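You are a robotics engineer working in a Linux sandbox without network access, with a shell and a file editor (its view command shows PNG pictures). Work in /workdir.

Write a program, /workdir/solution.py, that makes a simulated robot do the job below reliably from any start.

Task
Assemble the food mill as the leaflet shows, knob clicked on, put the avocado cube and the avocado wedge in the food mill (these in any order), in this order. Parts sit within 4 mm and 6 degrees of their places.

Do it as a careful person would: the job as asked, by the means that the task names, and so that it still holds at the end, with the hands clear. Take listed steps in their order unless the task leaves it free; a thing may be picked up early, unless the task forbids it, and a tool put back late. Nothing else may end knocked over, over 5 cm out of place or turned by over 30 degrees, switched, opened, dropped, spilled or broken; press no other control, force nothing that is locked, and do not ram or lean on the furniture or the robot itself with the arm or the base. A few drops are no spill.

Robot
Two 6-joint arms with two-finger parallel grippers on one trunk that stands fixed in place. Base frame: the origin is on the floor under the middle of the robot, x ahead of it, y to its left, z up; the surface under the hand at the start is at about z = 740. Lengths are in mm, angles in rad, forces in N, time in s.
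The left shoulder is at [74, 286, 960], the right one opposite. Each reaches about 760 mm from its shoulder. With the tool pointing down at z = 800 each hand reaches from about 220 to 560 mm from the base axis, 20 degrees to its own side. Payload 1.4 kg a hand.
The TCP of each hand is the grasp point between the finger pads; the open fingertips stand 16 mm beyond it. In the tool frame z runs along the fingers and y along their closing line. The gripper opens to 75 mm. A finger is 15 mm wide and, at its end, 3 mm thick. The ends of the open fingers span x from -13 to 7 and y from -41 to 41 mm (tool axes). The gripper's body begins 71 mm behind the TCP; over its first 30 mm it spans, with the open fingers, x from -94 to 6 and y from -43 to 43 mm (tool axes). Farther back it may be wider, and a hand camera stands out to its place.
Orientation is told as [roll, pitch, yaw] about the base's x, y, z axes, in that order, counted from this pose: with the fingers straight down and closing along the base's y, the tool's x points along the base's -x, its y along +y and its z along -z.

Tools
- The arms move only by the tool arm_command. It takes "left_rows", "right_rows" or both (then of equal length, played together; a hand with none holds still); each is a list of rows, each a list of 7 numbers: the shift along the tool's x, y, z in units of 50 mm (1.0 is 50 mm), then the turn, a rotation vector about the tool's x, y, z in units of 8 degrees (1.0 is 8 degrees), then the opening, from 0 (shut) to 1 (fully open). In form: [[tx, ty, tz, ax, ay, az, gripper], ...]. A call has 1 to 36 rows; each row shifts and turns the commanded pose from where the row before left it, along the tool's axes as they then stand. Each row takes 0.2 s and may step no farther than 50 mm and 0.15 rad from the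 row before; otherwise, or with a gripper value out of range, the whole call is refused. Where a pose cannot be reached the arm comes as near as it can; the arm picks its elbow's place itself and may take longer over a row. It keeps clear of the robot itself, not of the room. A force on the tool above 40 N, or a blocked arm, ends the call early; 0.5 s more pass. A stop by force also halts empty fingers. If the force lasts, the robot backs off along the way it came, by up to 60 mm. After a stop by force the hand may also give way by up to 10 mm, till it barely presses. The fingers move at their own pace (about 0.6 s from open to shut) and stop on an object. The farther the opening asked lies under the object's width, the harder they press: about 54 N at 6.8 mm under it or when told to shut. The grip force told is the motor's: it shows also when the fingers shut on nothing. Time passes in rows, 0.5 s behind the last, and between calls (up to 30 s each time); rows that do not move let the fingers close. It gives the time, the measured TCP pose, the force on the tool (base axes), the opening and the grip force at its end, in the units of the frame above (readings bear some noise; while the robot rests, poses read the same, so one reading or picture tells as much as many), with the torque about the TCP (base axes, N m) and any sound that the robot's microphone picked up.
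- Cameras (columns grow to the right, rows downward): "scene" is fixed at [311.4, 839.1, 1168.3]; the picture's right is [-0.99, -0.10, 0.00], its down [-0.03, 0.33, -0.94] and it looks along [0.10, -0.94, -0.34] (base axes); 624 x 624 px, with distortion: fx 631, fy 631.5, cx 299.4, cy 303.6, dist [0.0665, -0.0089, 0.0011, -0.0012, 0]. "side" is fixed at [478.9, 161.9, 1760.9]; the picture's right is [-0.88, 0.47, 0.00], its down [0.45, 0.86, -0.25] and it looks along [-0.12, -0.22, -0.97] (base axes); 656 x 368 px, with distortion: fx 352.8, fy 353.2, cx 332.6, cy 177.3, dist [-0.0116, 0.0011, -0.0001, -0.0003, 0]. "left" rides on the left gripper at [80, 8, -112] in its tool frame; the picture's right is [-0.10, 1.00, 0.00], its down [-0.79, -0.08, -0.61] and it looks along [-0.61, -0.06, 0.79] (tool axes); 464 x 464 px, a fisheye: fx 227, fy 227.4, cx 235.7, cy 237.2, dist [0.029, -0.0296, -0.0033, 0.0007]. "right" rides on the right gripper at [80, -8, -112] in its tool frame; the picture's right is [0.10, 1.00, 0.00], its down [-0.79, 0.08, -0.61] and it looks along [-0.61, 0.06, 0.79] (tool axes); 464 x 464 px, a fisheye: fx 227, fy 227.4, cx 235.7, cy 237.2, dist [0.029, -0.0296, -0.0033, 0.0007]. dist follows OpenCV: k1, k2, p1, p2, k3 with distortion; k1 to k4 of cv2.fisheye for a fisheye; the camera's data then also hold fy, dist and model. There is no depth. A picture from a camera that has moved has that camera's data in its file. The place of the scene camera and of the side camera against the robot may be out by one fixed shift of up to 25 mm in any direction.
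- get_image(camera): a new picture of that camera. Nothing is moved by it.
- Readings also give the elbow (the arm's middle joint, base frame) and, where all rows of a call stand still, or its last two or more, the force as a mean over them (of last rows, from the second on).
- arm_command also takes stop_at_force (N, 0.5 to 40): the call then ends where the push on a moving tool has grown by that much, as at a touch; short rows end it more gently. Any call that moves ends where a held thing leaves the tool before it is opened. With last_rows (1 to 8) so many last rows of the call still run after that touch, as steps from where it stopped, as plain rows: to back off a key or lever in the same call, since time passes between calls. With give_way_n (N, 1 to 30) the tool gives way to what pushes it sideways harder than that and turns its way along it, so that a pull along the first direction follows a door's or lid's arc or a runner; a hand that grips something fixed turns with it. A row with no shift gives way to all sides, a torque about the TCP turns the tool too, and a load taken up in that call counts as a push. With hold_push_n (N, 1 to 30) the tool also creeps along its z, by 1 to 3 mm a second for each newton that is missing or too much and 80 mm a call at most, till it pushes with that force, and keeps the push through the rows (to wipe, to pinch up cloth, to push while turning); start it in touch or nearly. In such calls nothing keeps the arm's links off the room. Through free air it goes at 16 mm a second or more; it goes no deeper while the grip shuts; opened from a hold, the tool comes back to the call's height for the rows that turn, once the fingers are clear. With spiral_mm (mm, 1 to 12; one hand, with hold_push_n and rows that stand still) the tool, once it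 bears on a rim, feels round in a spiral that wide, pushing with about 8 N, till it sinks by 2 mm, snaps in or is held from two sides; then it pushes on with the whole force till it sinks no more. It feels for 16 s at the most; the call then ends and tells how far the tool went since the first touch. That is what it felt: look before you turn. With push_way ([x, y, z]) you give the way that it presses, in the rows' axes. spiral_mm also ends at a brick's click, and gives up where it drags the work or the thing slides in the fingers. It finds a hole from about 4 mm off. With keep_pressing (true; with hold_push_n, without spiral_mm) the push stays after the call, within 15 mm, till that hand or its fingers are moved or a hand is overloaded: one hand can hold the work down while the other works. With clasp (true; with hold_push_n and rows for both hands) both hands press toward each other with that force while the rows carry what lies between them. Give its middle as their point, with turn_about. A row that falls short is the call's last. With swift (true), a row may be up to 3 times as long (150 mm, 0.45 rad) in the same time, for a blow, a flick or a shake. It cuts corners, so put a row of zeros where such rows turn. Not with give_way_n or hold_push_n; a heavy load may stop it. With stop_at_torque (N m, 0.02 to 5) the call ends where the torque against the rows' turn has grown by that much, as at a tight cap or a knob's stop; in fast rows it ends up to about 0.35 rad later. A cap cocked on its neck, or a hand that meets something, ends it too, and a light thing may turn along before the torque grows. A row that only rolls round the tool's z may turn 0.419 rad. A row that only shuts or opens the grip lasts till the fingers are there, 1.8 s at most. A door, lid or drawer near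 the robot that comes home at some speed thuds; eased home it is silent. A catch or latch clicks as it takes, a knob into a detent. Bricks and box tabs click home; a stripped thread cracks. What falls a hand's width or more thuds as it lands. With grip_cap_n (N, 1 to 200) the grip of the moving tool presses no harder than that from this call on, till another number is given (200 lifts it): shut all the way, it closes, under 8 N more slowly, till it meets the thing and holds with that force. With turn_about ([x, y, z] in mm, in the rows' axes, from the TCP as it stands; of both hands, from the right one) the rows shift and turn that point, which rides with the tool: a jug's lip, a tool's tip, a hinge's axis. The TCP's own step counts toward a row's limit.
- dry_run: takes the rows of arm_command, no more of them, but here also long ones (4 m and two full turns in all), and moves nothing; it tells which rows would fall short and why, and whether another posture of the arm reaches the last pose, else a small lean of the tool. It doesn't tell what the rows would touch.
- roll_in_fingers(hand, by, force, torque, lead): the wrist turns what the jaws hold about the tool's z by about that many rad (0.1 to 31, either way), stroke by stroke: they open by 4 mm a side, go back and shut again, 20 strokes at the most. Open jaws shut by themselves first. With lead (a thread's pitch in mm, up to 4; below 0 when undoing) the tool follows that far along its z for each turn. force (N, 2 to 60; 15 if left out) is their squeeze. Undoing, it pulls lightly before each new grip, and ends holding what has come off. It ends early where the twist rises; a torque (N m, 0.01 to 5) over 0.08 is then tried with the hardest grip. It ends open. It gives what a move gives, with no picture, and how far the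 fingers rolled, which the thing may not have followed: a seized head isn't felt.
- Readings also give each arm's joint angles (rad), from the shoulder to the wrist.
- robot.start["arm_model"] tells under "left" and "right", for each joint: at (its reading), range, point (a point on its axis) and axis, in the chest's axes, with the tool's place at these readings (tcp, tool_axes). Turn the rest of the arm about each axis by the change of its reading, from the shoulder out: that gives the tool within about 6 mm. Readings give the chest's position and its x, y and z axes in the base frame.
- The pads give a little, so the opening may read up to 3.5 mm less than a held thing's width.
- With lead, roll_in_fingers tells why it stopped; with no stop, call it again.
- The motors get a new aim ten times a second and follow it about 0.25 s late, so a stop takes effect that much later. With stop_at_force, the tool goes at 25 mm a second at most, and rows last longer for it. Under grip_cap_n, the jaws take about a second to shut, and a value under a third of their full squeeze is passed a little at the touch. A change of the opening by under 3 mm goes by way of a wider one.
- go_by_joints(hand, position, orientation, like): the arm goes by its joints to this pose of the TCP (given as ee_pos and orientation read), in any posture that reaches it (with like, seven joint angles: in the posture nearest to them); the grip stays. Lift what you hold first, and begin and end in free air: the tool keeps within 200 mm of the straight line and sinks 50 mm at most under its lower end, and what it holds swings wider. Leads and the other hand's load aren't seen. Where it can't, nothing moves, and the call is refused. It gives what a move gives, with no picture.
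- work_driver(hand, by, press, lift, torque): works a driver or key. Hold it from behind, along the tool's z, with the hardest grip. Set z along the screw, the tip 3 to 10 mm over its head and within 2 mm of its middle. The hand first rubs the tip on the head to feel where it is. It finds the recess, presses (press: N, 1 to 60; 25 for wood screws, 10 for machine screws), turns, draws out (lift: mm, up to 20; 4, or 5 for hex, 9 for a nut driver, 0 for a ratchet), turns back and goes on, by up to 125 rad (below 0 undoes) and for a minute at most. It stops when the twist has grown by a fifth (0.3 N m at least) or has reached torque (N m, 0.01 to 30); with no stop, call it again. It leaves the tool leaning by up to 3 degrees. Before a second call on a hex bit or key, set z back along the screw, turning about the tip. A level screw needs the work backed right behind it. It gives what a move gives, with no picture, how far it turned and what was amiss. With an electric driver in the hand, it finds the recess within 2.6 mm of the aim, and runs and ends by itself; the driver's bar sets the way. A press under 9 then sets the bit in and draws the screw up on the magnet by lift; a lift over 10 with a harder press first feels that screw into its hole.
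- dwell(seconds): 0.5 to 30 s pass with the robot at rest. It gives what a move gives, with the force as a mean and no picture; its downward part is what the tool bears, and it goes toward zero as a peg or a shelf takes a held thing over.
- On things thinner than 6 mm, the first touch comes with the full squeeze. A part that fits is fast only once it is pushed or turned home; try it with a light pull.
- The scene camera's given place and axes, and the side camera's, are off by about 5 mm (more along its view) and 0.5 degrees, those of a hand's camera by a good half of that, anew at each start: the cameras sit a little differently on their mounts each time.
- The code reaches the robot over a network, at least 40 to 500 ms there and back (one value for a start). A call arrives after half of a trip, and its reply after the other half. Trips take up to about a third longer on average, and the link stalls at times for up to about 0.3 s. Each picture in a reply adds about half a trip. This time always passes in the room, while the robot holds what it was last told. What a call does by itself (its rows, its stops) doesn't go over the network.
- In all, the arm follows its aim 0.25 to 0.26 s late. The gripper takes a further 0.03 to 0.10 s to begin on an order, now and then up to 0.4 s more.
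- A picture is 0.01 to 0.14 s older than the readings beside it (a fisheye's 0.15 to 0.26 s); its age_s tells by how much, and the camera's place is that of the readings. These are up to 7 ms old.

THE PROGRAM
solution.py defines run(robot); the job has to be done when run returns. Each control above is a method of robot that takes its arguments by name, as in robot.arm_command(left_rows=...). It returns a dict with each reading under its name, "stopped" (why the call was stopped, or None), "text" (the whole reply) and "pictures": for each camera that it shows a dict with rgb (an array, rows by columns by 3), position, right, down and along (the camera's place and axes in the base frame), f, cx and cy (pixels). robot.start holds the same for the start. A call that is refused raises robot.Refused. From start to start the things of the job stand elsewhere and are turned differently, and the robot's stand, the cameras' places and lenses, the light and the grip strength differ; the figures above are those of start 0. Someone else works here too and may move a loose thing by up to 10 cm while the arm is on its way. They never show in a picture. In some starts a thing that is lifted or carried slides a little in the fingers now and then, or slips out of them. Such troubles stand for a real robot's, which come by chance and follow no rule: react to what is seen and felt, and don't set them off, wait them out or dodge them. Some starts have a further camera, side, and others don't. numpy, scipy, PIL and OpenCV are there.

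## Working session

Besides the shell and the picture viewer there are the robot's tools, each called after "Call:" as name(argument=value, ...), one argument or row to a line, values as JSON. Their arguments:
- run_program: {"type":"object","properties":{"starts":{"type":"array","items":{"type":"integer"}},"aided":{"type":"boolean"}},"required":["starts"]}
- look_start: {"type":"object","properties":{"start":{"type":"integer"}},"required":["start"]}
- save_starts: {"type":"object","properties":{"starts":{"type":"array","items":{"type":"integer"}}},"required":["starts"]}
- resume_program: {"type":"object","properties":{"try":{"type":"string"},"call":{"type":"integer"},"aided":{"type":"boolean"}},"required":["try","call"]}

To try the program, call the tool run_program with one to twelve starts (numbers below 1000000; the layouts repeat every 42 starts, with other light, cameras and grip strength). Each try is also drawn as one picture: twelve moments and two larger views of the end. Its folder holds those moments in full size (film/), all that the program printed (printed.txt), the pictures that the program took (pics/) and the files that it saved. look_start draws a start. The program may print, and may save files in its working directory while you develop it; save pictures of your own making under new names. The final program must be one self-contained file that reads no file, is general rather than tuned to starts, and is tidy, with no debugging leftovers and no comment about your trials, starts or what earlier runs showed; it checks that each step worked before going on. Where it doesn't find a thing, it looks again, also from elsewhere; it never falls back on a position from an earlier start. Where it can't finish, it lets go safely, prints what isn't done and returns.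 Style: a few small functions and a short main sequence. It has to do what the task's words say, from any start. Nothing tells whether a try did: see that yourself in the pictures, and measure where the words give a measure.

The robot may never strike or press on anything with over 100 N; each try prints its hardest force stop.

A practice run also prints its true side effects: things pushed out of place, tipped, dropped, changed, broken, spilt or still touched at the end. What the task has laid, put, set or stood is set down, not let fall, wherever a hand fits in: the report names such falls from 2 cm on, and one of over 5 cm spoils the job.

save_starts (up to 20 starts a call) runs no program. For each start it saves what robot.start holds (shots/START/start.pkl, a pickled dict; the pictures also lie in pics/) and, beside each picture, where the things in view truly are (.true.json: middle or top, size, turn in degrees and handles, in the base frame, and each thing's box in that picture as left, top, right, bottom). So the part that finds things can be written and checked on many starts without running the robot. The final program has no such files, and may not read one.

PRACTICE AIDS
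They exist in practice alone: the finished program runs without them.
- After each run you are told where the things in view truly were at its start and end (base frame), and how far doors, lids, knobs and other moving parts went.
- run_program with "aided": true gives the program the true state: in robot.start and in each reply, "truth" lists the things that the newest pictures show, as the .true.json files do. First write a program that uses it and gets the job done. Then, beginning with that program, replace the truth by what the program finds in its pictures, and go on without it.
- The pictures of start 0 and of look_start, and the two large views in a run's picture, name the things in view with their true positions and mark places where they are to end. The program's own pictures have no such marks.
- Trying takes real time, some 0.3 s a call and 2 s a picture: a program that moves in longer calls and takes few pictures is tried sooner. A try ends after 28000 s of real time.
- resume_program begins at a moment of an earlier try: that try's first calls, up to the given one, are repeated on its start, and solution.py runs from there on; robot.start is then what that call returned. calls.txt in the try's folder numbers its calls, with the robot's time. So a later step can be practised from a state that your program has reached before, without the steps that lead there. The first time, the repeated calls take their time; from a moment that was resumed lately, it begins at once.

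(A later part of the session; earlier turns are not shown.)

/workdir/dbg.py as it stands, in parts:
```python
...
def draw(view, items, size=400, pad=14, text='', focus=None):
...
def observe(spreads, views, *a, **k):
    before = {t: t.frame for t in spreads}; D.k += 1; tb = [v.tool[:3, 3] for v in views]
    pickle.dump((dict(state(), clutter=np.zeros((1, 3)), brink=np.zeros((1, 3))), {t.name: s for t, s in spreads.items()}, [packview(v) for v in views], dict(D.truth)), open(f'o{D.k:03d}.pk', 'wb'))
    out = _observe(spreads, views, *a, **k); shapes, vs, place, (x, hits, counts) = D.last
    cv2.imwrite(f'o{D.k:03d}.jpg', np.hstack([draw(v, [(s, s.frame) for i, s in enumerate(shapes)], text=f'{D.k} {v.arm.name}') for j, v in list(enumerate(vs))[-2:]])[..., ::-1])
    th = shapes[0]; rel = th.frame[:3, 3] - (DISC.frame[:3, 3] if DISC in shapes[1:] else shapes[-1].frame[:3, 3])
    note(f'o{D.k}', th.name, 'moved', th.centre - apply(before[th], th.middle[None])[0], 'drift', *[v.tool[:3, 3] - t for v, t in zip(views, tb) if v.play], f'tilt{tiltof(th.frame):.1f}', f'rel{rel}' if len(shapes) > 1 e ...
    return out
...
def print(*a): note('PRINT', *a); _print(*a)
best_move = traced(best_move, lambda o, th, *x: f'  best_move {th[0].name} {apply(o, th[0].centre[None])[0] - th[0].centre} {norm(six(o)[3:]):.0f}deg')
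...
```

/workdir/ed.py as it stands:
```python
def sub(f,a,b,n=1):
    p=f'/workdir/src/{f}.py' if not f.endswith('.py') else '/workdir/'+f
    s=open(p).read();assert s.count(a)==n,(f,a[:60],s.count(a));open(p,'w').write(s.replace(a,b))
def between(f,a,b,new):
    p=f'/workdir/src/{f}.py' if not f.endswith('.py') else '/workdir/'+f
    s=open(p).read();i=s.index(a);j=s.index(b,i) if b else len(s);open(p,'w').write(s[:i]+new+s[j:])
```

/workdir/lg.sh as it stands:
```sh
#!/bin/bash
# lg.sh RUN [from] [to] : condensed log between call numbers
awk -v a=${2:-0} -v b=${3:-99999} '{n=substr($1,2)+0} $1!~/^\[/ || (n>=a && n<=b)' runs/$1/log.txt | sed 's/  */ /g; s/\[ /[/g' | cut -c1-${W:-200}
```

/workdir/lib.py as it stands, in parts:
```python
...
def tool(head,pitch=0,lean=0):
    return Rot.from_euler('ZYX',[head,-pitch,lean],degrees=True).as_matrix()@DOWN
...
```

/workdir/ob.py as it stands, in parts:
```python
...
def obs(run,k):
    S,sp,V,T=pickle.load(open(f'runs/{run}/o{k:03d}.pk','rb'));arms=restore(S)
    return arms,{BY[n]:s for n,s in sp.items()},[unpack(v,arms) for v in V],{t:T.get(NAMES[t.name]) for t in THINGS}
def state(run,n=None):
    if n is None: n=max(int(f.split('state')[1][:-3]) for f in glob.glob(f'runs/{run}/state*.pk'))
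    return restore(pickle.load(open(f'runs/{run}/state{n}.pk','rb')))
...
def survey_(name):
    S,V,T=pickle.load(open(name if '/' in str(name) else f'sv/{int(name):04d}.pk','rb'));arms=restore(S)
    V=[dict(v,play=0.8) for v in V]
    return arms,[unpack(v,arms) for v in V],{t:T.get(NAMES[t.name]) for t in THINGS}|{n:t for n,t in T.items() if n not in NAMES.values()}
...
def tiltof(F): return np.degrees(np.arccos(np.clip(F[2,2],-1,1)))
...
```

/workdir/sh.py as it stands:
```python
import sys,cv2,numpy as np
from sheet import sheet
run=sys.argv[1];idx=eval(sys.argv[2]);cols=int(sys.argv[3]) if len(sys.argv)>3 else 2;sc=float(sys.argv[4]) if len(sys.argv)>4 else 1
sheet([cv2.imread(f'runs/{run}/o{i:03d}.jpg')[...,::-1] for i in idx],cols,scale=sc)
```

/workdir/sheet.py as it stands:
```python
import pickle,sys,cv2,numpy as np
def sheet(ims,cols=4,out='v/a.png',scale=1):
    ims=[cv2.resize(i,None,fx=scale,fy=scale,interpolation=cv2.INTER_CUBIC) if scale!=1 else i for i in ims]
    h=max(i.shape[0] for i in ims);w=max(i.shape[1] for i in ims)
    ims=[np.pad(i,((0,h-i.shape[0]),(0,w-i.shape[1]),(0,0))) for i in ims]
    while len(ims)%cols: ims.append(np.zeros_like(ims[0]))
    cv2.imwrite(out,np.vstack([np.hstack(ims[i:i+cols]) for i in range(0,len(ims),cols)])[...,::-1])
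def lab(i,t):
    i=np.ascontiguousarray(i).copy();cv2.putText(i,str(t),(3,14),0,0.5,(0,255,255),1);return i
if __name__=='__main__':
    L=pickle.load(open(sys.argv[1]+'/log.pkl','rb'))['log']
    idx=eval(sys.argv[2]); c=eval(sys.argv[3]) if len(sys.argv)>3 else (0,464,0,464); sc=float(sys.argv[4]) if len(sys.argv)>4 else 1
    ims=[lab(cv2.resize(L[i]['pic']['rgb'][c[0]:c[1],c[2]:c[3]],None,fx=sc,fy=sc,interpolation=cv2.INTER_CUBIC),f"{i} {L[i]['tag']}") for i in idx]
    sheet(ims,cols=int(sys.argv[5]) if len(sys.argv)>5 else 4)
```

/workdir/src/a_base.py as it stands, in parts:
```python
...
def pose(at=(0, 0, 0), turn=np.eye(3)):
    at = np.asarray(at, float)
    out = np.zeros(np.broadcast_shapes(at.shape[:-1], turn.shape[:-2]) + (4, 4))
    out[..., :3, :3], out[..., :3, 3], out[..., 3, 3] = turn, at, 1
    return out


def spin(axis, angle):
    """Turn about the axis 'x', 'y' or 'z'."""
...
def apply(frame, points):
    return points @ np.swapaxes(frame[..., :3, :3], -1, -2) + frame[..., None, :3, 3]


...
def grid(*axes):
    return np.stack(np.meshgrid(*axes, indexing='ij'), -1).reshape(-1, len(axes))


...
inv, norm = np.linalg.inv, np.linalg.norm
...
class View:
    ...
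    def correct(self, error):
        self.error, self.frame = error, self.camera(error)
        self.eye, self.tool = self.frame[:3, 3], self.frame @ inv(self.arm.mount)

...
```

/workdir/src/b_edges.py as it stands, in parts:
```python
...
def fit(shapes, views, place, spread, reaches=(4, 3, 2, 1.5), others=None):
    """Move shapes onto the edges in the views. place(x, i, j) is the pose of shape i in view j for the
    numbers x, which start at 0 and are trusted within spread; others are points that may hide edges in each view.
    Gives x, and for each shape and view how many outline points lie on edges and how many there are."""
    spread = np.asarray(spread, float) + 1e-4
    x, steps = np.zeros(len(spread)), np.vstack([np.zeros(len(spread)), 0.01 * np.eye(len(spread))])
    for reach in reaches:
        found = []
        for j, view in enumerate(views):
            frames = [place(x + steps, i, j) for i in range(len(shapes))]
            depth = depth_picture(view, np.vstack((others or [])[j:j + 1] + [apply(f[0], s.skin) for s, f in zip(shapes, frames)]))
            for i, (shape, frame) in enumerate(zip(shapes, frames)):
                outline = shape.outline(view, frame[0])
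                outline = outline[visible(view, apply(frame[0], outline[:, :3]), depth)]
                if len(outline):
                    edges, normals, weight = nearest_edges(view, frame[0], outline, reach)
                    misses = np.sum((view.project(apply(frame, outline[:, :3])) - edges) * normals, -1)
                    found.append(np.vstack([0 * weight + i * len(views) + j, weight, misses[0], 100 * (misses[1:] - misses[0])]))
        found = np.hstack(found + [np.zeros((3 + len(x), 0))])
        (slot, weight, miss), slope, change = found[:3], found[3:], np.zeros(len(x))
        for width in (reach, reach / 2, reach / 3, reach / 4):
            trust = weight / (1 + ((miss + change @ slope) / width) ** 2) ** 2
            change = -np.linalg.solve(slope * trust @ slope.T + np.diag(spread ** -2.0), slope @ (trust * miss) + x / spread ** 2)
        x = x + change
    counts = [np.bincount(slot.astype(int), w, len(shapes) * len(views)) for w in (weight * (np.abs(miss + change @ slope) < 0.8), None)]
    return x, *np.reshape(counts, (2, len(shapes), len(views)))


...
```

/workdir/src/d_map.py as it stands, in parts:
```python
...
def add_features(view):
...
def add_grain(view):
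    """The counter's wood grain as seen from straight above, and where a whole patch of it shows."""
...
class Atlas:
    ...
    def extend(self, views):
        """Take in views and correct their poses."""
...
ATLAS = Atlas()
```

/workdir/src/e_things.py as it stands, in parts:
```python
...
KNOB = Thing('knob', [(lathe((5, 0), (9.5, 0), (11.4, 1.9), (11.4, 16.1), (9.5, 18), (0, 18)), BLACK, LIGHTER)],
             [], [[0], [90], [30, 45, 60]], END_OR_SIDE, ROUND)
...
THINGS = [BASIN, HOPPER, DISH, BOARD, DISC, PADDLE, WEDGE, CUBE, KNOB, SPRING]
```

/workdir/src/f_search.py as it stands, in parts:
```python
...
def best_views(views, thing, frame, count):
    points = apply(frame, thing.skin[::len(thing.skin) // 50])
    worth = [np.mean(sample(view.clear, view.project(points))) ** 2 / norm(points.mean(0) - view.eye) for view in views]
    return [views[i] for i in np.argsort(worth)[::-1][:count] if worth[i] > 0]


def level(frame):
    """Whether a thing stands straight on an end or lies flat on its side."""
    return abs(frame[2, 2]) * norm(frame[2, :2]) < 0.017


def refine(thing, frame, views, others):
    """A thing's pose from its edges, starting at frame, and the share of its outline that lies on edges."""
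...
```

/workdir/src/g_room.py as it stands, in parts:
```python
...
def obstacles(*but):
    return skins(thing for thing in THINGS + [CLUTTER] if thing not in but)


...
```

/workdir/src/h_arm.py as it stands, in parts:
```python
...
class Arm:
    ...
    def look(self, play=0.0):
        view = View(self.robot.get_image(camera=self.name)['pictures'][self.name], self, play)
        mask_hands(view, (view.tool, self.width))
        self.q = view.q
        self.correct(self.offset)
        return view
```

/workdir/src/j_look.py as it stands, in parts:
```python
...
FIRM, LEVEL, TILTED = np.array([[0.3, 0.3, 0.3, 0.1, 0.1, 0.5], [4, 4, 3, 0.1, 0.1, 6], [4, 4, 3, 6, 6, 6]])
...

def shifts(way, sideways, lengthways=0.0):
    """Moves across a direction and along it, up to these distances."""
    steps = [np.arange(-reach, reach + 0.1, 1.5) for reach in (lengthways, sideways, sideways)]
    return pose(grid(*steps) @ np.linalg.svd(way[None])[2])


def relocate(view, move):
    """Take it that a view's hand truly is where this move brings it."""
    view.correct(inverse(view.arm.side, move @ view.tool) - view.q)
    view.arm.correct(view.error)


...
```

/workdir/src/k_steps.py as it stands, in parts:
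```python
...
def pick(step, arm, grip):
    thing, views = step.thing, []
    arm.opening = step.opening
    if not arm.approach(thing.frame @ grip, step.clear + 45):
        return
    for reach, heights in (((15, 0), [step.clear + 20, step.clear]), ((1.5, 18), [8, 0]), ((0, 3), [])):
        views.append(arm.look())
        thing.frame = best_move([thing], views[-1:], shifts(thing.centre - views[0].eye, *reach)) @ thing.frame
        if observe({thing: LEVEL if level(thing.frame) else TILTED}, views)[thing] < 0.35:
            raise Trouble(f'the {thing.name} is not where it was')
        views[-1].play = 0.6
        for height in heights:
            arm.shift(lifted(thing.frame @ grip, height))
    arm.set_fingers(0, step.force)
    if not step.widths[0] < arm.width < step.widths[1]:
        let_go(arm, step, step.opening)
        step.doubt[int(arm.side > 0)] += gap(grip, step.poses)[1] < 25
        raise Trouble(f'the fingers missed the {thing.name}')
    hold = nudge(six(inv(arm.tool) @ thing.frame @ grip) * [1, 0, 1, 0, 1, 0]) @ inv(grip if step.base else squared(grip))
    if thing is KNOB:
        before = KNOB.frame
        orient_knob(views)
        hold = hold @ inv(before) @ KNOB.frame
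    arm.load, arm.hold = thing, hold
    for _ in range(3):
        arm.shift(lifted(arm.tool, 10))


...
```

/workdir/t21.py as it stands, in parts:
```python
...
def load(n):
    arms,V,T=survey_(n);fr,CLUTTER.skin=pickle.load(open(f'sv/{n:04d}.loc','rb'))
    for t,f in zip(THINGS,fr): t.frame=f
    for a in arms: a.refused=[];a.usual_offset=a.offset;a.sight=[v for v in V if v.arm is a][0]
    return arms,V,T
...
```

View /workdir/v/a.png

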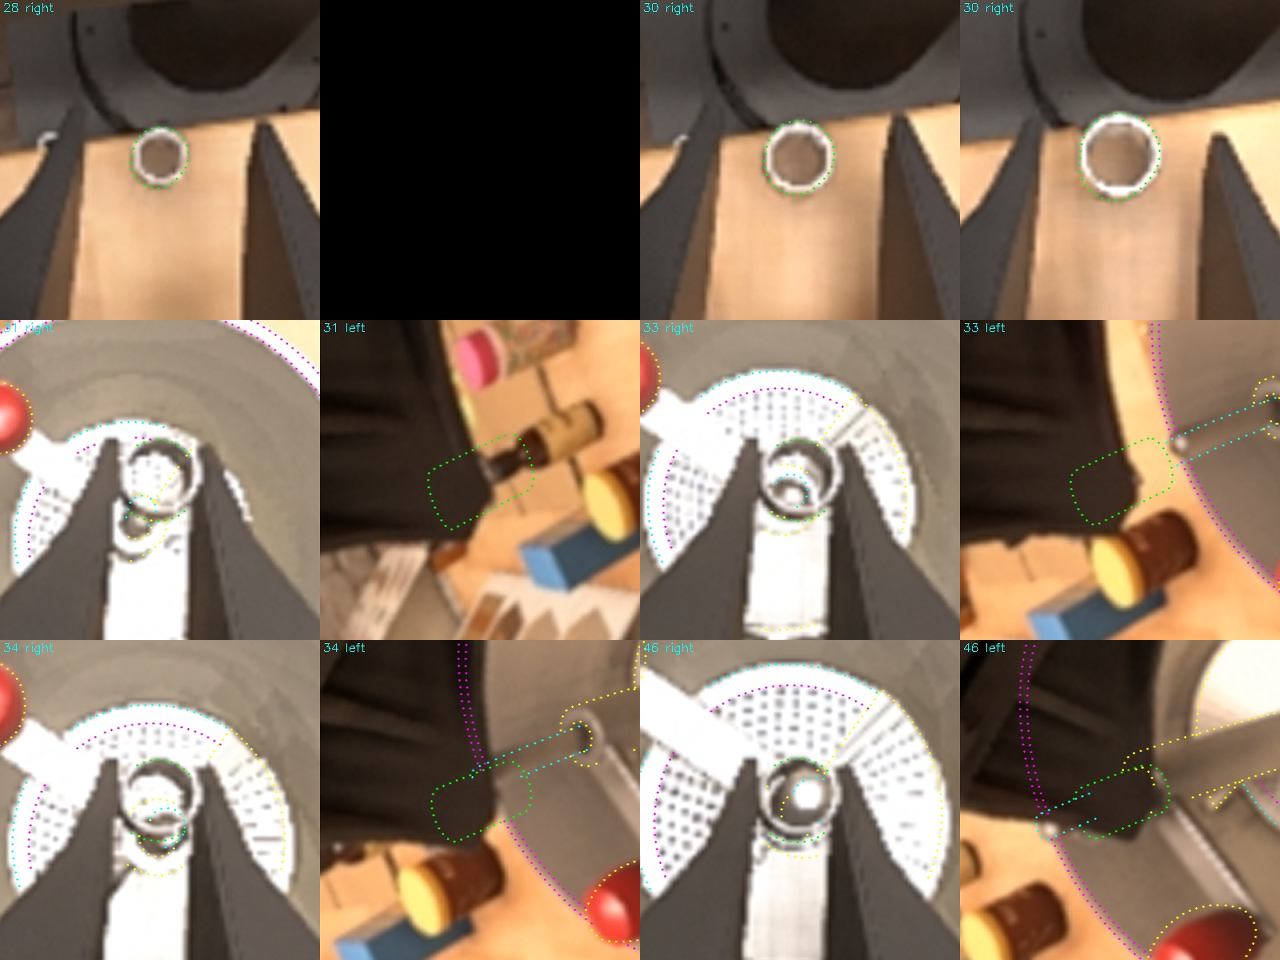

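```bash
cd /workdir && export OMP_NUM_THREADS=1 OPENBLAS_NUM_THREADS=1 && cp -r src src_old5 && cat > e5.py <<'E'
from ed import *
between('b_edges',"        (slot, weight, miss), slope, change =","    counts = [",'''        (slot, weight, miss), swell = found[:3], np.zeros(len(shapes) * len(views))  # a whole outline may show a little too wide
        slope, doubt = np.vstack([found[3:], slot == np.arange(len(swell))[:, None]]), np.r_[spread, swell + 0.4] ** -2.0
        change = 0 * doubt
        for width in (reach, reach / 2, reach / 3, reach / 4):
            trust = weight / (1 + ((miss + change @ slope) / width) ** 2) ** 2
            change = -np.linalg.solve(slope * trust @ slope.T + np.diag(doubt), slope @ (trust * miss) + np.r_[x, swell] * doubt)
        x = x + change[:len(x)]
''')
sub('b_edges',"np.bincount(slot.astype(int), w, len(shapes) * len(views))","np.bincount(slot.astype(int), w, len(swell))")
E
python3 e5.py; cat > t29.py <<'E'
from ob import *
np.set_printoptions(precision=1,suppress=True,linewidth=200)
for run in sys.argv[1:]:
    arms0,V0,T=survey_(f'runs/{run}/survey44.pk')
    for v in V0: add_features(v);add_grain(v)
    for k in range(1,70):
        try: arms,sp,V,T=obs(run,k)
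        except FileNotFoundError: break
        if len(sp)>1 or len(V)!=3: continue
        th=list(sp)[0]
        observe(sp,V);old=inv(V[2].tool)@th.frame;R=V[2].tool[:3,:3]
        ns=sorted(int(f.split('state')[1][:-3]) for f in glob.glob(f'runs/{run}/state*.pk'))
        n=pickle.load(open(f'runs/{run}/o{k:03d}.pk','rb'))[0]['n'];n0=max(m for m in ns if m<n)
        if n-n0>14: F=obs(run,k-2) and th.frame
        else: state(run,n0);F=th.frame
        out=[]
        for atlas,doubt,plan_ in ((0,0.003,((15,0),(1.5,18),(0,3))),(1,0.01,((15,0),(1.5,12),(0,0))),(1,0.01,((15,0),(0,0),(0,0)))):
            arms,sp,V,T=obs(run,k);th.frame=F;arm=V[0].arm;arm.correct(arm.usual_offset);views=[]
            for v,reach in zip(V,plan_):
                v.correct(arm.offset);v.play=0;views.append(v);arm.q=v.q
                if atlas and len(views)==1:
                    ATLAS.views=list(V0);ATLAS.ties=[];ATLAS.extend(views);arm.correct(v.error)
                th.frame = best_move([th], views[-1:], shifts(th.centre - views[0].eye, *reach),doubt) @ th.frame
                s=observe({th: LEVEL if level(th.frame) else TILTED}, views)[th];v.play=0.6
            new=inv(V[2].tool)@th.frame
            out.append(f'{R@(apply(new,th.middle[None])-apply(old,th.middle[None]))[0]} z{th.frame[2,3]-F[2,3]:.1f} {s:.2f}')
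        print(run[4:],k,th.name[-6:],' | '.join(out),flush=True)
E
(python3 t29.py 028_start0 028_start23 > t28a.out &  python3 t29.py 028_start5 022_start8 > t28b.out; wait); cat t28a.out t28b.out | sed 's/  */ /g; s/\[ /[/g'; python3 -c "
import pickle
S,V,T=pickle.load(open('runs/028_start0/survey44.pk','rb'));print({k:v['size'] for k,v in T.items() if 'spring' in k or 'knob' in k})"
```

```text
start0 3 hopper [0. -0. -0.] z0.3 0.72 | [0.1 0. -0. ] z1.0 0.72 | [0.1 0. -0. ] z1.0 0.72
start0 11 disc [-0. -0. 0.] z1.5 0.85 | [-0.1 -0. -0. ] z1.2 0.86 | [-0.1 -0.1 0.1] z1.2 0.86
start0 19 paddle [-0. -0. 0.] z-2.0 0.66 | [-0. -0. 0.] z-0.7 0.66 | [-0. -0. 0.] z-0.7 0.66
start0 22 paddle [0. 0. 0.] z-1.0 0.74 | [0. 0. -0.] z-0.9 0.74 | [0. 0. -0.] z-0.9 0.74
start0 30 spring [-1.3 0.2 -5.8] z-12.3 0.85 | [0.9 -0.5 5.9] z-2.3 0.78 | [0.9 -0.5 5.8] z-2.3 0.78
start0 50 knob [0.1 -0.1 -0.1] z0.6 0.80 | [-0.2 0.2 0.1] z0.3 0.79 | [-0.2 0.2 0.1] z0.3 0.79
start0 57 wedge [0. 0. -0.2] z4.3 0.97 | [0.1 0. -0.2] z2.7 0.96 | [0.1 0. -0.2] z2.7 0.96
start0 64 o cube [0. -0. -0.] z-1.5 0.76 | [-0. 0. 0.] z-1.4 0.75 | [-0. 0. 0.] z-1.4 0.75
start23 3 hopper [-0. 0.1 0.1] z0.1 0.61 | [-0. -0. 0.1] z-0.1 0.62 | [-0. -0. 0.1] z-0.1 0.62
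start23 13 disc [-0. -0. -0.] z1.9 0.84 | [-0.1 -0. -0. ] z1.0 0.85 | [-0.1 -0. -0. ] z1.0 0.85
start23 21 paddle [-0.1 0. 0. ] z6.5 0.58 | [0. -0.5 -1. ] z2.4 0.55 | [0. -0.5 -1. ] z2.4 0.55
start23 24 paddle [-0. 0. 0.] z-0.6 0.66 | [-0. 0. 0.1] z-0.4 0.66 | [-0. 0. 0.1] z-0.4 0.66
start23 34 spring [1.1 1.2 -0.4] z0.6 0.60 | [0.1 0.3 -0.1] z-1.8 0.56 | [-2.5 1. 0.2] z-1.5 0.58
start23 37 spring [0. -0.2 -0.5] z-4.3 0.54 | [0.1 0.3 0.6] z-3.9 0.54 | [0.1 0.2 0.6] z-4.0 0.54
start23 45 knob [0.1 0. -0. ] z2.2 0.80 | [0.4 0.1 -0.1] z0.4 0.81 | [0.4 0.1 -0.1] z0.4 0.81
start5 3 hopper [-0. 0. -0.] z0.6 0.86 | [-0. -0. 0.] z0.2 0.86 | [-0. -0. 0.] z0.2 0.86
start5 11 disc [-0. -0. 0.] z1.2 0.80 | [-0.1 -0.1 -0.2] z1.1 0.82 | [-0.1 -0.1 -0.2] z1.1 0.82
start5 19 paddle [-0. 0. 0.] z5.8 0.78 | [-0. 0. 0.] z2.1 0.79 | [-0. 0. 0.] z2.1 0.78
start5 27 spring [-0. 0. 0.] z0.2 0.65 | [-0.2 0.5 0.3] z-0.6 0.65 | [-0.3 0.5 0.4] z-0.5 0.66
start5 35 knob [-0. 0. 0.1] z8.5 0.72 | [-0.1 0.5 0.2] z1.8 0.73 | [-0.1 0.5 0.2] z1.8 0.73
start5 38 knob [1. -0. -3.7] z0.0 0.59 | [2.9 -0.6 -8. ] z-5.6 0.54 | [2.9 -0.7 -7.4] z-5.0 0.55
start5 45 wedge [-0. -0.2 -0.2] z6.0 0.67 | [0. 0.6 0.3] z1.6 0.70 | [0. 0.6 0.3] z1.6 0.70
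start5 52 o cube [-0.1 -0.2 -0. ] z5.8 0.56 | [0.1 0.3 -0.1] z1.8 0.57 | [0.1 0.3 -0.1] z1.8 0.57
start8 3 hopper [0.8 0.1 -0.4] z-3.8 0.58 | [0.4 0.2 -0.2] z-3.3 0.58 | [0.4 0.2 -0.2] z-3.3 0.58
start8 11 disc [0.1 0. -0.1] z1.1 0.80 | [-0.1 -0.1 -0.1] z1.8 0.80 | [-0.1 -0.1 -0.1] z1.8 0.80
start8 21 paddle [-0. -0. -0.] z3.8 0.66 | [0.2 1.1 1.3] z2.0 0.65 | [0.2 1.1 1.3] z2.0 0.65
start8 29 spring [0.1 -0.3 -0. ] z7.1 0.59 | [0.5 -1.5 -1.8] z1.3 0.60 | [0.4 -1.1 -1.7] z1.3 0.59
start8 39 knob [0.1 0. -0.2] z-2.3 0.59 | [-0.5 -0.2 0.6] z-1.0 0.57 | [-0.5 -0.2 0.6] z-1.0 0.57
start8 42 knob [0.1 -0.1 0.3] z3.3 0.57 | [-0.4 0.1 -1. ] z1.9 0.56 | [-0.4 0.1 -1. ] z1.9 0.56
start8 49 wedge [0. 0. -0.1] z4.2 0.94 | [0. 0. 0.] z3.6 0.95 | [0. 0. 0.] z3.6 0.95
{'coil spring': [15.0, 15.0, 20.0], 'lock knob': [24.0, 24.0, 18.0]}
```

```bash
cd /workdir && export OMP_NUM_THREADS=1 OPENBLAS_NUM_THREADS=1 && ./lg.sh 028_start5 222 282 | grep -E ' o[0-9]+ |LOWER|GRIP|GOAL|WATCH|best|fingers' | cut -c1-200;  python3 sh.py 028_start5 "[35,36,38,39,40,42]" 2 0.8
```

```text
[222 476s] fingers 75.2 0.1N
[222 476s] GRIP knob left h-82 p30 q[1.1 0.9 1.4 0.3 1.5 -0.2] 5.9
[225 488s] best_move knob [-1.6 -9.5 8.6] 0deg
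[225 488s] o33 knob moved [0.7 0.9 -0.5] drift tilt90.0 z759.1 kno0.85(70) T[279. -192. 752.] y-165 t85
[228 493s] best_move knob [-1.2 1.8 0.2] 0deg
[228 493s] o34 knob moved [0.2 -1.8 -0. ] drift [-0.6 -0.1 0. ] tilt90.0 z759.2 kno0.89(70)/0.72(83) T[279. -192. 752.] y-165 t85
[231 497s] best_move knob [0. 0. 0.] 0deg
[231 497s] o35 knob moved [0.2 0.2 0.2] drift [0.1 -0. 0. ] [0.3 0. 0. ] tilt90.0 z759.4 kno0.89(70)/0.71(83)/0.64(87) T[279. -192. 752.] y-165 t85
[232 500s] fingers 22.4 50.0N
[235 505s] GOAL rest [292.5 -58.7 751.2] h-40 p30 q[1. 0.6 2. 0. 1.7 0.3] 5.7
[242 520s] fingers 34.4 0.1N
[246 532s] fingers 74.7 0.1N
[246 532s] GRIP knob right h-40 p-25 q[0.5 0.8 1.8 0.7 1.2 1.1] 0.5
[249 539s] best_move knob [-5.8 10.6 -0.7] 0deg
[249 539s] o36 knob moved [0.3 0.6 -0.5] drift tilt90.0 z750.1 kno0.99(54) T[299. -54. 752.] y-128 t85
[252 544s] best_move knob [0. 0. 0.] 0deg
[252 544s] o37 knob moved [-0.6 0.7 -0.2] drift [-0.2 0.3 -0. ] tilt90.0 z749.9 kno0.71(53)/0.49(69) T[299. -54. 752.] y-128 t85
[255 548s] best_move knob [-0.2 -0.1 3. ] 0deg
[255 548s] o38 knob moved [-0.9 -0.5 2.1] drift [-0.4 -0.3 -0. ] [0.1 -0.6 -0. ] tilt90.0 z754.9 kno0.69(55)/0.67(71)/0.57(81) T[299. -54. 752.] y-128 t85
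[256 551s] fingers 22.7 49.7N
[259 556s] GOAL mill [383.1 111.2 876. ] h30 p65 q[1. 0.5 2. -0.4 2. 0.2] 0.3
[263 568s] WATCHER [382.9 295.4 906.8] q[-0.3 0.2 2. 0.8 1.1 0.2] room 87
[265 568s] best_move basin [-1.5 3. 0. ] 0deg
[265 568s] best_move knob [2.7 1.6 1.7] 5deg
[265 568s] o39 knob moved [1. 0.9 -0.4] drift [1.2 1. -1.2] [-1.5 1.9 1.6] tilt4.7 rel[5.2 -6.2 146.7] kno0.52(42)/0.84(35) spr0.51(63)/0.47(41) T[382. 112. 937.] y-30 t2
[269 575s] o40 knob moved [0.3 0. 0.5] drift [0.3 -0. 0.5] [-0.1 0. 0. ] tilt0.3 rel[0.5 -0.9 122.4] kno0.54(42)/0.95(33) spr0.45(64)/0.62(40) T[378. 117. 913.] y-31 t3
[273 580s] o41 knob moved [-0.2 0.5 0.2] drift [-0.2 0.5 0.2] [-0. 0. 0.] tilt0.2 rel[-1.2 -1.2 109.3] kno0.52(42)/0.78(33) spr0.56(63)/0.64(40) T[377. 117. 899.] y-30 t3
[279 588s] o42 knob moved [0.6 -0.2 -0.8] drift [0.6 -0.2 0.3] [0.1 -0. 0.1] tilt0.4 rel[0.9 0.1 94.5] kno0.47(44)/0.79(32) spr0.67(59)/0.58(31) T[379. 118. 886.] y-31 t2
[279 588s] LOWER 0.5
[282 596s] fingers 34.7 0.1N
```

View /workdir/v/a.png

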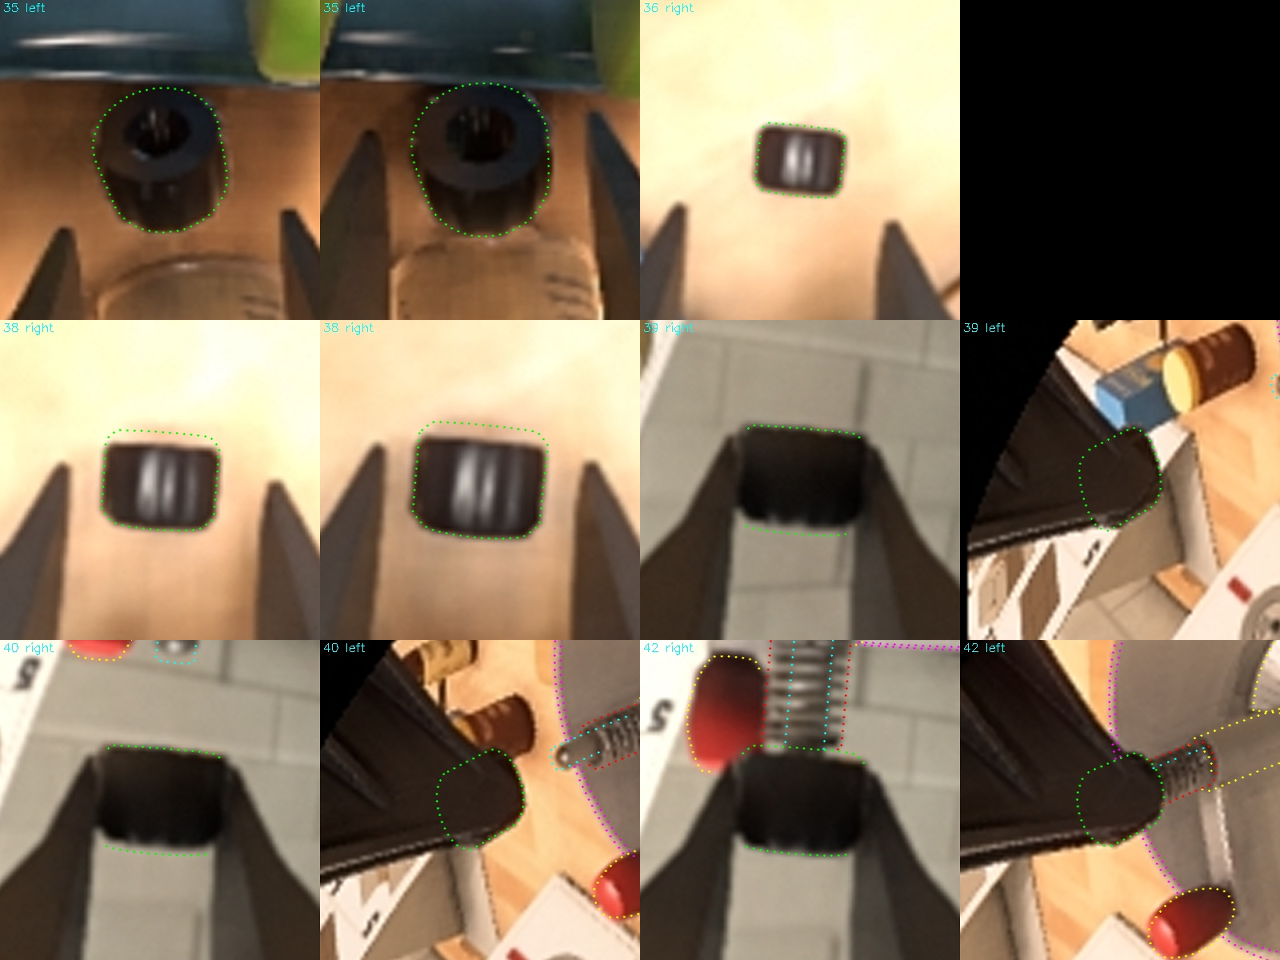

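```bash
cd /workdir && export OMP_NUM_THREADS=1 OPENBLAS_NUM_THREADS=1 && sed -i 's/swell + 0.4/swell + 0.8/' src/b_edges.py && sed -i 's/in ((0,0.003,((15,0),(1.5,18),(0,3))),(1,0.01,((15,0),(1.5,12),(0,0))),(1,0.01,((15,0),(0,0),(0,0))))/in ((1,0.003,((15,0),(0,0),(0,0))),)/' t29.py && (python3 t29.py 028_start0 028_start23 > t28a.out &  python3 t29.py 028_start5 022_start8 > t28b.out; wait); cat t28a.out t28b.out | sed 's/  */ /g; s/\[ /[/g' | paste - - ; cat t20.py
```

```text
start0 3 hopper [0.1 0. -0. ] z1.1 0.72	start0 11 disc [-0.1 -0.1 0.1] z1.4 0.86
start0 19 paddle [-0. -0. 0.] z-0.8 0.66	start0 22 paddle [0. 0. -0.] z-0.9 0.74
start0 30 spring [0.8 -0.6 6.6] z-1.1 0.81	start0 50 knob [-0.3 0.2 0.1] z0.3 0.78
start0 57 wedge [0.1 0. -0.5] z2.8 0.97	start0 64 o cube [-0. -0. -0.3] z-2.1 0.78
start23 3 hopper [-0.1 -0.1 0.1] z-0.1 0.62	start23 13 disc [-0.1 -0. 0. ] z1.2 0.84
start23 21 paddle [-0.2 -0.3 -0.9] z2.3 0.55	start23 24 paddle [0. 0. 0.] z-0.6 0.66
start23 34 spring [-3.3 -0.2 0.6] z-1.2 0.60	start23 37 spring [0.1 0.7 1.6] z-2.1 0.55
start23 45 knob [0.9 0.2 -0.3] z0.2 0.81	start5 3 hopper [-0. 0. -0.] z0.3 0.86
start5 11 disc [-0.1 -0.1 -0.1] z1.3 0.82	start5 19 paddle [-0. 0. 0.] z2.1 0.78
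start5 27 spring [-0.4 0.9 0.7] z0.2 0.65	start5 35 knob [-0.1 0.7 0.3] z1.9 0.73
start5 38 knob [2.7 -0.8 -2.6] z-1.6 0.56	start5 45 wedge [0. 0.5 0.5] z0.9 0.72
start5 52 o cube [0.5 0.3 -0. ] z1.9 0.59	start8 3 hopper [0.4 -0. -0. ] z-2.9 0.60
start8 11 disc [-0.1 -0.1 -0.1] z2.0 0.80	start8 21 paddle [0.2 1.1 1.3] z2.1 0.64
start8 29 spring [-0.1 0.3 0. ] z3.3 0.59	start8 39 knob [-0.2 -0.1 0.2] z-0.7 0.61
start8 42 knob [-0.4 0. -1.2] z1.8 0.62	start8 49 wedge [0. 0.1 0. ] z3.9 0.95
# locate on saved surveys; caches frames
from ob import *
from multiprocessing import Pool
def job(n):
    cv2.setNumThreads(1)
    arms,V,T=survey_(n);t0=time.time()
    for t in THINGS: t.frame=None
    CLUTTER.skin=np.zeros((1,3));vol=Volume(V);sh={}
    for t in THINGS: t.frame=find(t,vol,[0,4,12] if t.size<70 else [0],[]);sh[t]=find.share
    hc=[1e5*hole_contrast(f,V) for f in (KNOB.frame,KNOB.frame@KNOB_FLIP)];orient_knob(V)
    CLUTTER.skin=clutter(vol,skins(THINGS));M=align_truth(T)
    pickle.dump(([t.frame for t in THINGS],CLUTTER.skin),open(f'sv/{n:04d}.loc','wb'))
    return f'{n:4d} '+' '.join(f"{t.name.split()[-1][:3]}{sh[t]:.2f}/{norm(t.centre-apply(M,np.array([T[t]['centre']],float))[0]):.0f}"+(f"t{tiltof(t.frame):.0f}({T[t]['tilt']})" if T[t]['tilt']>5 or tiltof(t.frame)>5 else '') for t in THINGS)+f' hole {hc[0]:.1f} {hc[1]:.1f} {time.time()-t0:.0f}s'
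if __name__=='__main__':
    with Pool(2) as p:
        for l in p.imap(job,[int(a) for a in sys.argv[1:]] or SV): print(l,flush=True)
```

```bash
cd /workdir && export OMP_NUM_THREADS=1 OPENBLAS_NUM_THREADS=1 && cat > e5.py <<'E'
from ed import *
between('k_steps',"    for reach, heights in (((15, 0)","        if observe({thing: LEVEL",'''    for heights in ([step.clear + 20, step.clear], [8, 0], []):
        views.append(arm.look())
        if len(views) == 1:
            anchor(views)
            thing.frame = best_move([thing], views, shifts(thing.centre - views[0].eye, 15)) @ thing.frame
''')
between('j_look',"def shifts(","def relocate",'''def shifts(way, reach):
    """Moves across a direction, up to this distance."""
    return pose(grid(*[np.arange(-reach, reach + 0.1, 1.5)] * 2) @ np.linalg.svd(way[None])[2][1:])


def anchor(views):
    """Learn from the surroundings in these views where their hands truly are."""
    ATLAS.extend(views)
    for view in views:
        view.arm.correct(view.error)


''')
sub('k_steps','''        ATLAS.extend(views)
        for view in views:
            view.arm.correct(view.error)
''','''        anchor(views)
''')
E
python3 e5.py; cat t20.out | cut -c1-200; timeout 570 python3 t20.py | tee t20b.out | cut -c1-200
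```

```text
   3 bas0.89/1 hop0.77/2 dis0.66/2 boa0.51/3 dis0.82/1 pad0.84/1 wed0.85/1 cub0.93/1 kno0.93/1 spr0.58/1 hole 0.0 -0.3 58s
   6 bas0.82/2 hop0.68/2 dis0.73/1 boa0.55/4 dis0.84/1 pad0.81/1 wed0.88/2 cub0.89/2 kno0.92/3 spr0.44/2 hole 0.0 -0.1 56s
  18 bas0.77/2 hop0.80/2 dis0.77/0 boa0.61/4 dis0.77/1 pad0.82/2 wed0.86/2 cub0.87/1 kno0.60/3t45(0) spr0.62/1 hole 0.0 -0.4 49s
  47 bas0.88/1 hop0.76/1 dis0.76/0 boa0.64/5 dis0.83/1 pad0.82/1 wed0.91/2 cub0.87/2 kno0.79/1t90(85) spr0.67/2 hole -0.0 -0.0 36s
  50 bas0.83/2 hop0.82/1 dis0.80/1 boa0.70/6 dis0.86/1 pad0.75/1t55(57) wed0.91/2 cub0.90/2 kno0.90/1t134(143) spr0.55/1 hole 0.0 0.2 39s
  51 bas0.87/1 hop0.84/2 dis0.85/1 boa0.73/6 dis0.81/1 pad0.65/1t62(65) wed0.92/2 cub0.89/1 kno0.94/2 spr0.52/1 hole 0.0 -0.3 42s
  58 bas0.85/1 hop0.84/2 dis0.72/1 boa0.76/7 dis0.86/2 pad0.74/1t56(57) wed0.90/2 cub0.67/1 kno0.93/1 spr0.61/1 hole 0.0 -0.3 43s
  59 bas0.87/1 hop0.82/1 dis0.82/1 boa0.66/5 dis0.82/2 pad0.61/2t68(71) wed0.92/2 cub0.87/1 kno0.94/1 spr0.71/1 hole 0.0 -0.1 52s
  65 bas0.84/1 hop0.80/2 dis0.76/2 boa0.66/6 dis0.81/1 pad0.63/1t54(57) wed0.90/3 cub0.84/2 kno0.93/2t180(0) spr0.69/2t90(90) hole 0.0 0.0 66s
  67 bas0.83/1 hop0.75/1 dis0.68/0 boa0.66/6 dis0.86/0 pad0.70/2t47(50) wed0.83/2 cub0.91/2 kno0.94/1 spr0.55/1 hole 0.0 -0.1 61s
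  69 bas0.78/2 hop0.74/1 dis0.71/2 boa0.57/5 dis0.79/1 pad0.65/1t55(57) wed0.90/2 cub0.89/1 kno0.83/1t180(180) spr0.62/2 hole 0.0 2.9 68s
  73 bas0.86/1 hop0.79/1 dis0.66/3 boa0.72/7 dis0.82/1 pad0.73/1t55(57) wed0.76/1 cub0.91/2 kno0.93/1 spr0.61/1 hole 0.0 -0.4 61s
  77 bas0.91/1 hop0.83/1 dis0.85/1 boa0.59/5 dis0.83/1 pad0.81/0 wed0.90/1 cub0.83/1 kno0.93/1 spr0.69/1 hole 0.0 -0.1 52s
  86 bas0.87/1 hop0.79/1 dis0.76/1 boa0.65/6 dis0.81/1 pad0.84/0 wed0.83/1 cub0.83/2 kno0.90/1 spr0.59/0 hole 0.0 -0.2 62s
 126 bas0.78/1 hop0.78/0 dis0.90/1 boa0.50/6 dis0.82/2 pad0.72/1t49(50) wed0.85/2 cub0.83/2 kno0.94/1 spr0.69/1 hole 0.0 -0.2 53s

real	6m58.545s
user	12m21.407s
sys	0m38.175s
   3 bas0.89/1 hop0.79/1 dis0.88/1 boa0.67/2 dis0.81/2 pad0.84/1 wed0.90/2 cub0.94/2 kno0.94/1 spr0.74/1 hole 0.0 -0.3 63s
   6 bas0.83/2 hop0.69/1 dis0.92/1 boa0.62/4 dis0.85/1 pad0.81/1 wed0.90/2 cub0.93/1 kno0.91/2t90(0) spr0.65/3 hole 0.0 -0.0 74s
  18 bas0.77/2 hop0.81/2 dis0.94/0 boa0.62/2 dis0.78/2 pad0.75/1 wed0.89/2 cub0.92/1 kno0.79/3 spr0.74/1 hole 0.0 -0.3 62s
  47 bas0.88/1 hop0.79/1 dis0.84/2 boa0.65/3 dis0.84/2 pad0.86/1 wed0.92/2 cub0.92/2 kno0.86/1t90(85) spr0.76/1 hole 0.2 -0.0 57s
  50 bas0.82/2 hop0.83/1 dis0.84/1 boa0.77/5 dis0.86/2 pad0.78/1t55(57) wed0.94/2 cub0.89/1 kno0.91/1t133(143) spr0.71/1 hole 0.0 0.8 54s
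  51 bas0.86/1 hop0.85/2 dis0.91/1 boa0.74/4 dis0.81/2 pad0.68/1t62(65) wed0.94/2 cub0.93/1 kno0.95/2 spr0.81/1 hole 0.0 -0.1 53s
  58 bas0.85/1 hop0.87/2 dis0.86/1 boa0.75/5 dis0.87/3 pad0.75/1t56(57) wed0.93/2 cub0.94/2 kno0.95/1 spr0.70/1 hole 0.0 -0.3 58s
  59 bas0.87/2 hop0.82/1 dis0.91/1 boa0.65/3 dis0.83/2 pad0.65/2t70(71) wed0.94/2 cub0.91/1 kno0.94/1 spr0.72/1 hole 0.0 -0.2 55s
  65 bas0.85/2 hop0.79/3 dis0.91/1 boa0.66/4 dis0.81/2 pad0.64/1t54(57) wed0.91/3 cub0.89/2 kno0.94/2 spr0.81/2t90(90) hole 0.0 -0.2 73s
  67 bas0.83/1 hop0.78/2 dis0.82/1 boa0.69/5 dis0.86/0 pad0.75/2t48(50) wed0.91/2 cub0.91/2 kno0.95/2 spr0.70/1 hole 0.0 -0.2 58s
  69 bas0.79/2 hop0.78/1 dis0.90/1 boa0.57/3 dis0.78/0 pad0.68/2t56(57) wed0.94/2 cub0.92/1 kno0.86/1t180(180) spr0.67/1 hole 0.0 2.4 64s
  73 bas0.85/1 hop0.79/1 dis0.90/1 boa0.71/5 dis0.83/2 pad0.76/1t56(57) wed0.94/2 cub0.92/2 kno0.95/1 spr0.72/1 hole 0.0 -0.3 58s
  77 bas0.91/1 hop0.84/1 dis0.94/1 boa0.68/6 dis0.84/2 pad0.81/0 wed0.92/1 cub0.87/1 kno0.95/2 spr0.76/0 hole 0.0 -0.1 60s
  86 bas0.87/1 hop0.78/1 dis0.94/0 boa0.75/3 dis0.82/2 pad0.87/0 wed0.89/2 cub0.89/2 kno0.95/1 spr0.65/1 hole 0.0 -0.3 59s
 126 bas0.77/1 hop0.78/0 dis0.95/1 boa0.49/2 dis0.82/3 pad0.72/1t49(50) wed0.92/1 cub0.92/2 kno0.91/1 spr0.71/1 hole 0.0 -0.4 65s
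```

```bash
cd /workdir && export OMP_NUM_THREADS=1 OPENBLAS_NUM_THREADS=1 && cat > t30.py <<'E'
from ob import *
ims=[]
for n in (6,18):
    arms,V,T=survey_(n);F,cl=pickle.load(open(f'sv/{n:04d}.loc','rb'))
    for t,f in zip(THINGS,F): t.frame=f
    W=best_views(V,KNOB,KNOB.frame,7);c=KNOB.centre
    print([f'{norm(v.eye-c):.0f}' for v in W])
    for name,R in [('up',np.eye(4))]+[(f'side{a}',spin('z',np.radians(a))@spin('y',np.pi/2)) for a in (0,45,90,135)]:
        f,s=refine(KNOB,pose(c)@R@pose(-KNOB.middle),W,obstacles(KNOB));print(n,name,round(s,2),apply(f,KNOB.middle[None])[0],tiltof(f))
        if name=='up': up=f
    for f in (KNOB.frame,up): ims+=[draw(v,[(KNOB,f)],size=180,r=22) for v in W]
sheet(ims,7)
E
python3 t30.py
```

```text
['334', '380', '435', '458', '508', '511']
6 up 0.94 [208.42 -53.09 746.73] 0.00010785293685432903
6 side0 0.8 [208.54 -53.02 746.83] 89.99911182033034
6 side45 0.85 [208.35 -53.19 746.75] 89.99998005119062
6 side90 0.91 [208.38 -53.13 746.66] 90.0000571868333
6 side135 0.88 [208.48 -53.03 746.62] 90.00033584388628
['274', '311', '387', '406', '356', '643', '748']
18 up 0.8 [ 402.33 -202.57  746.21] 0.00039659325204422185
18 side0 0.69 [ 402.06 -202.72  745.47] 90.0002768796086
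18 side45 0.67 [ 402.23 -202.88  745.9 ] 89.99938678337419
18 side90 0.61 [ 402.48 -202.91  746.03] 89.99986503944737
18 side135 0.63 [ 402.41 -202.51  745.78] 90.0000100833268
```

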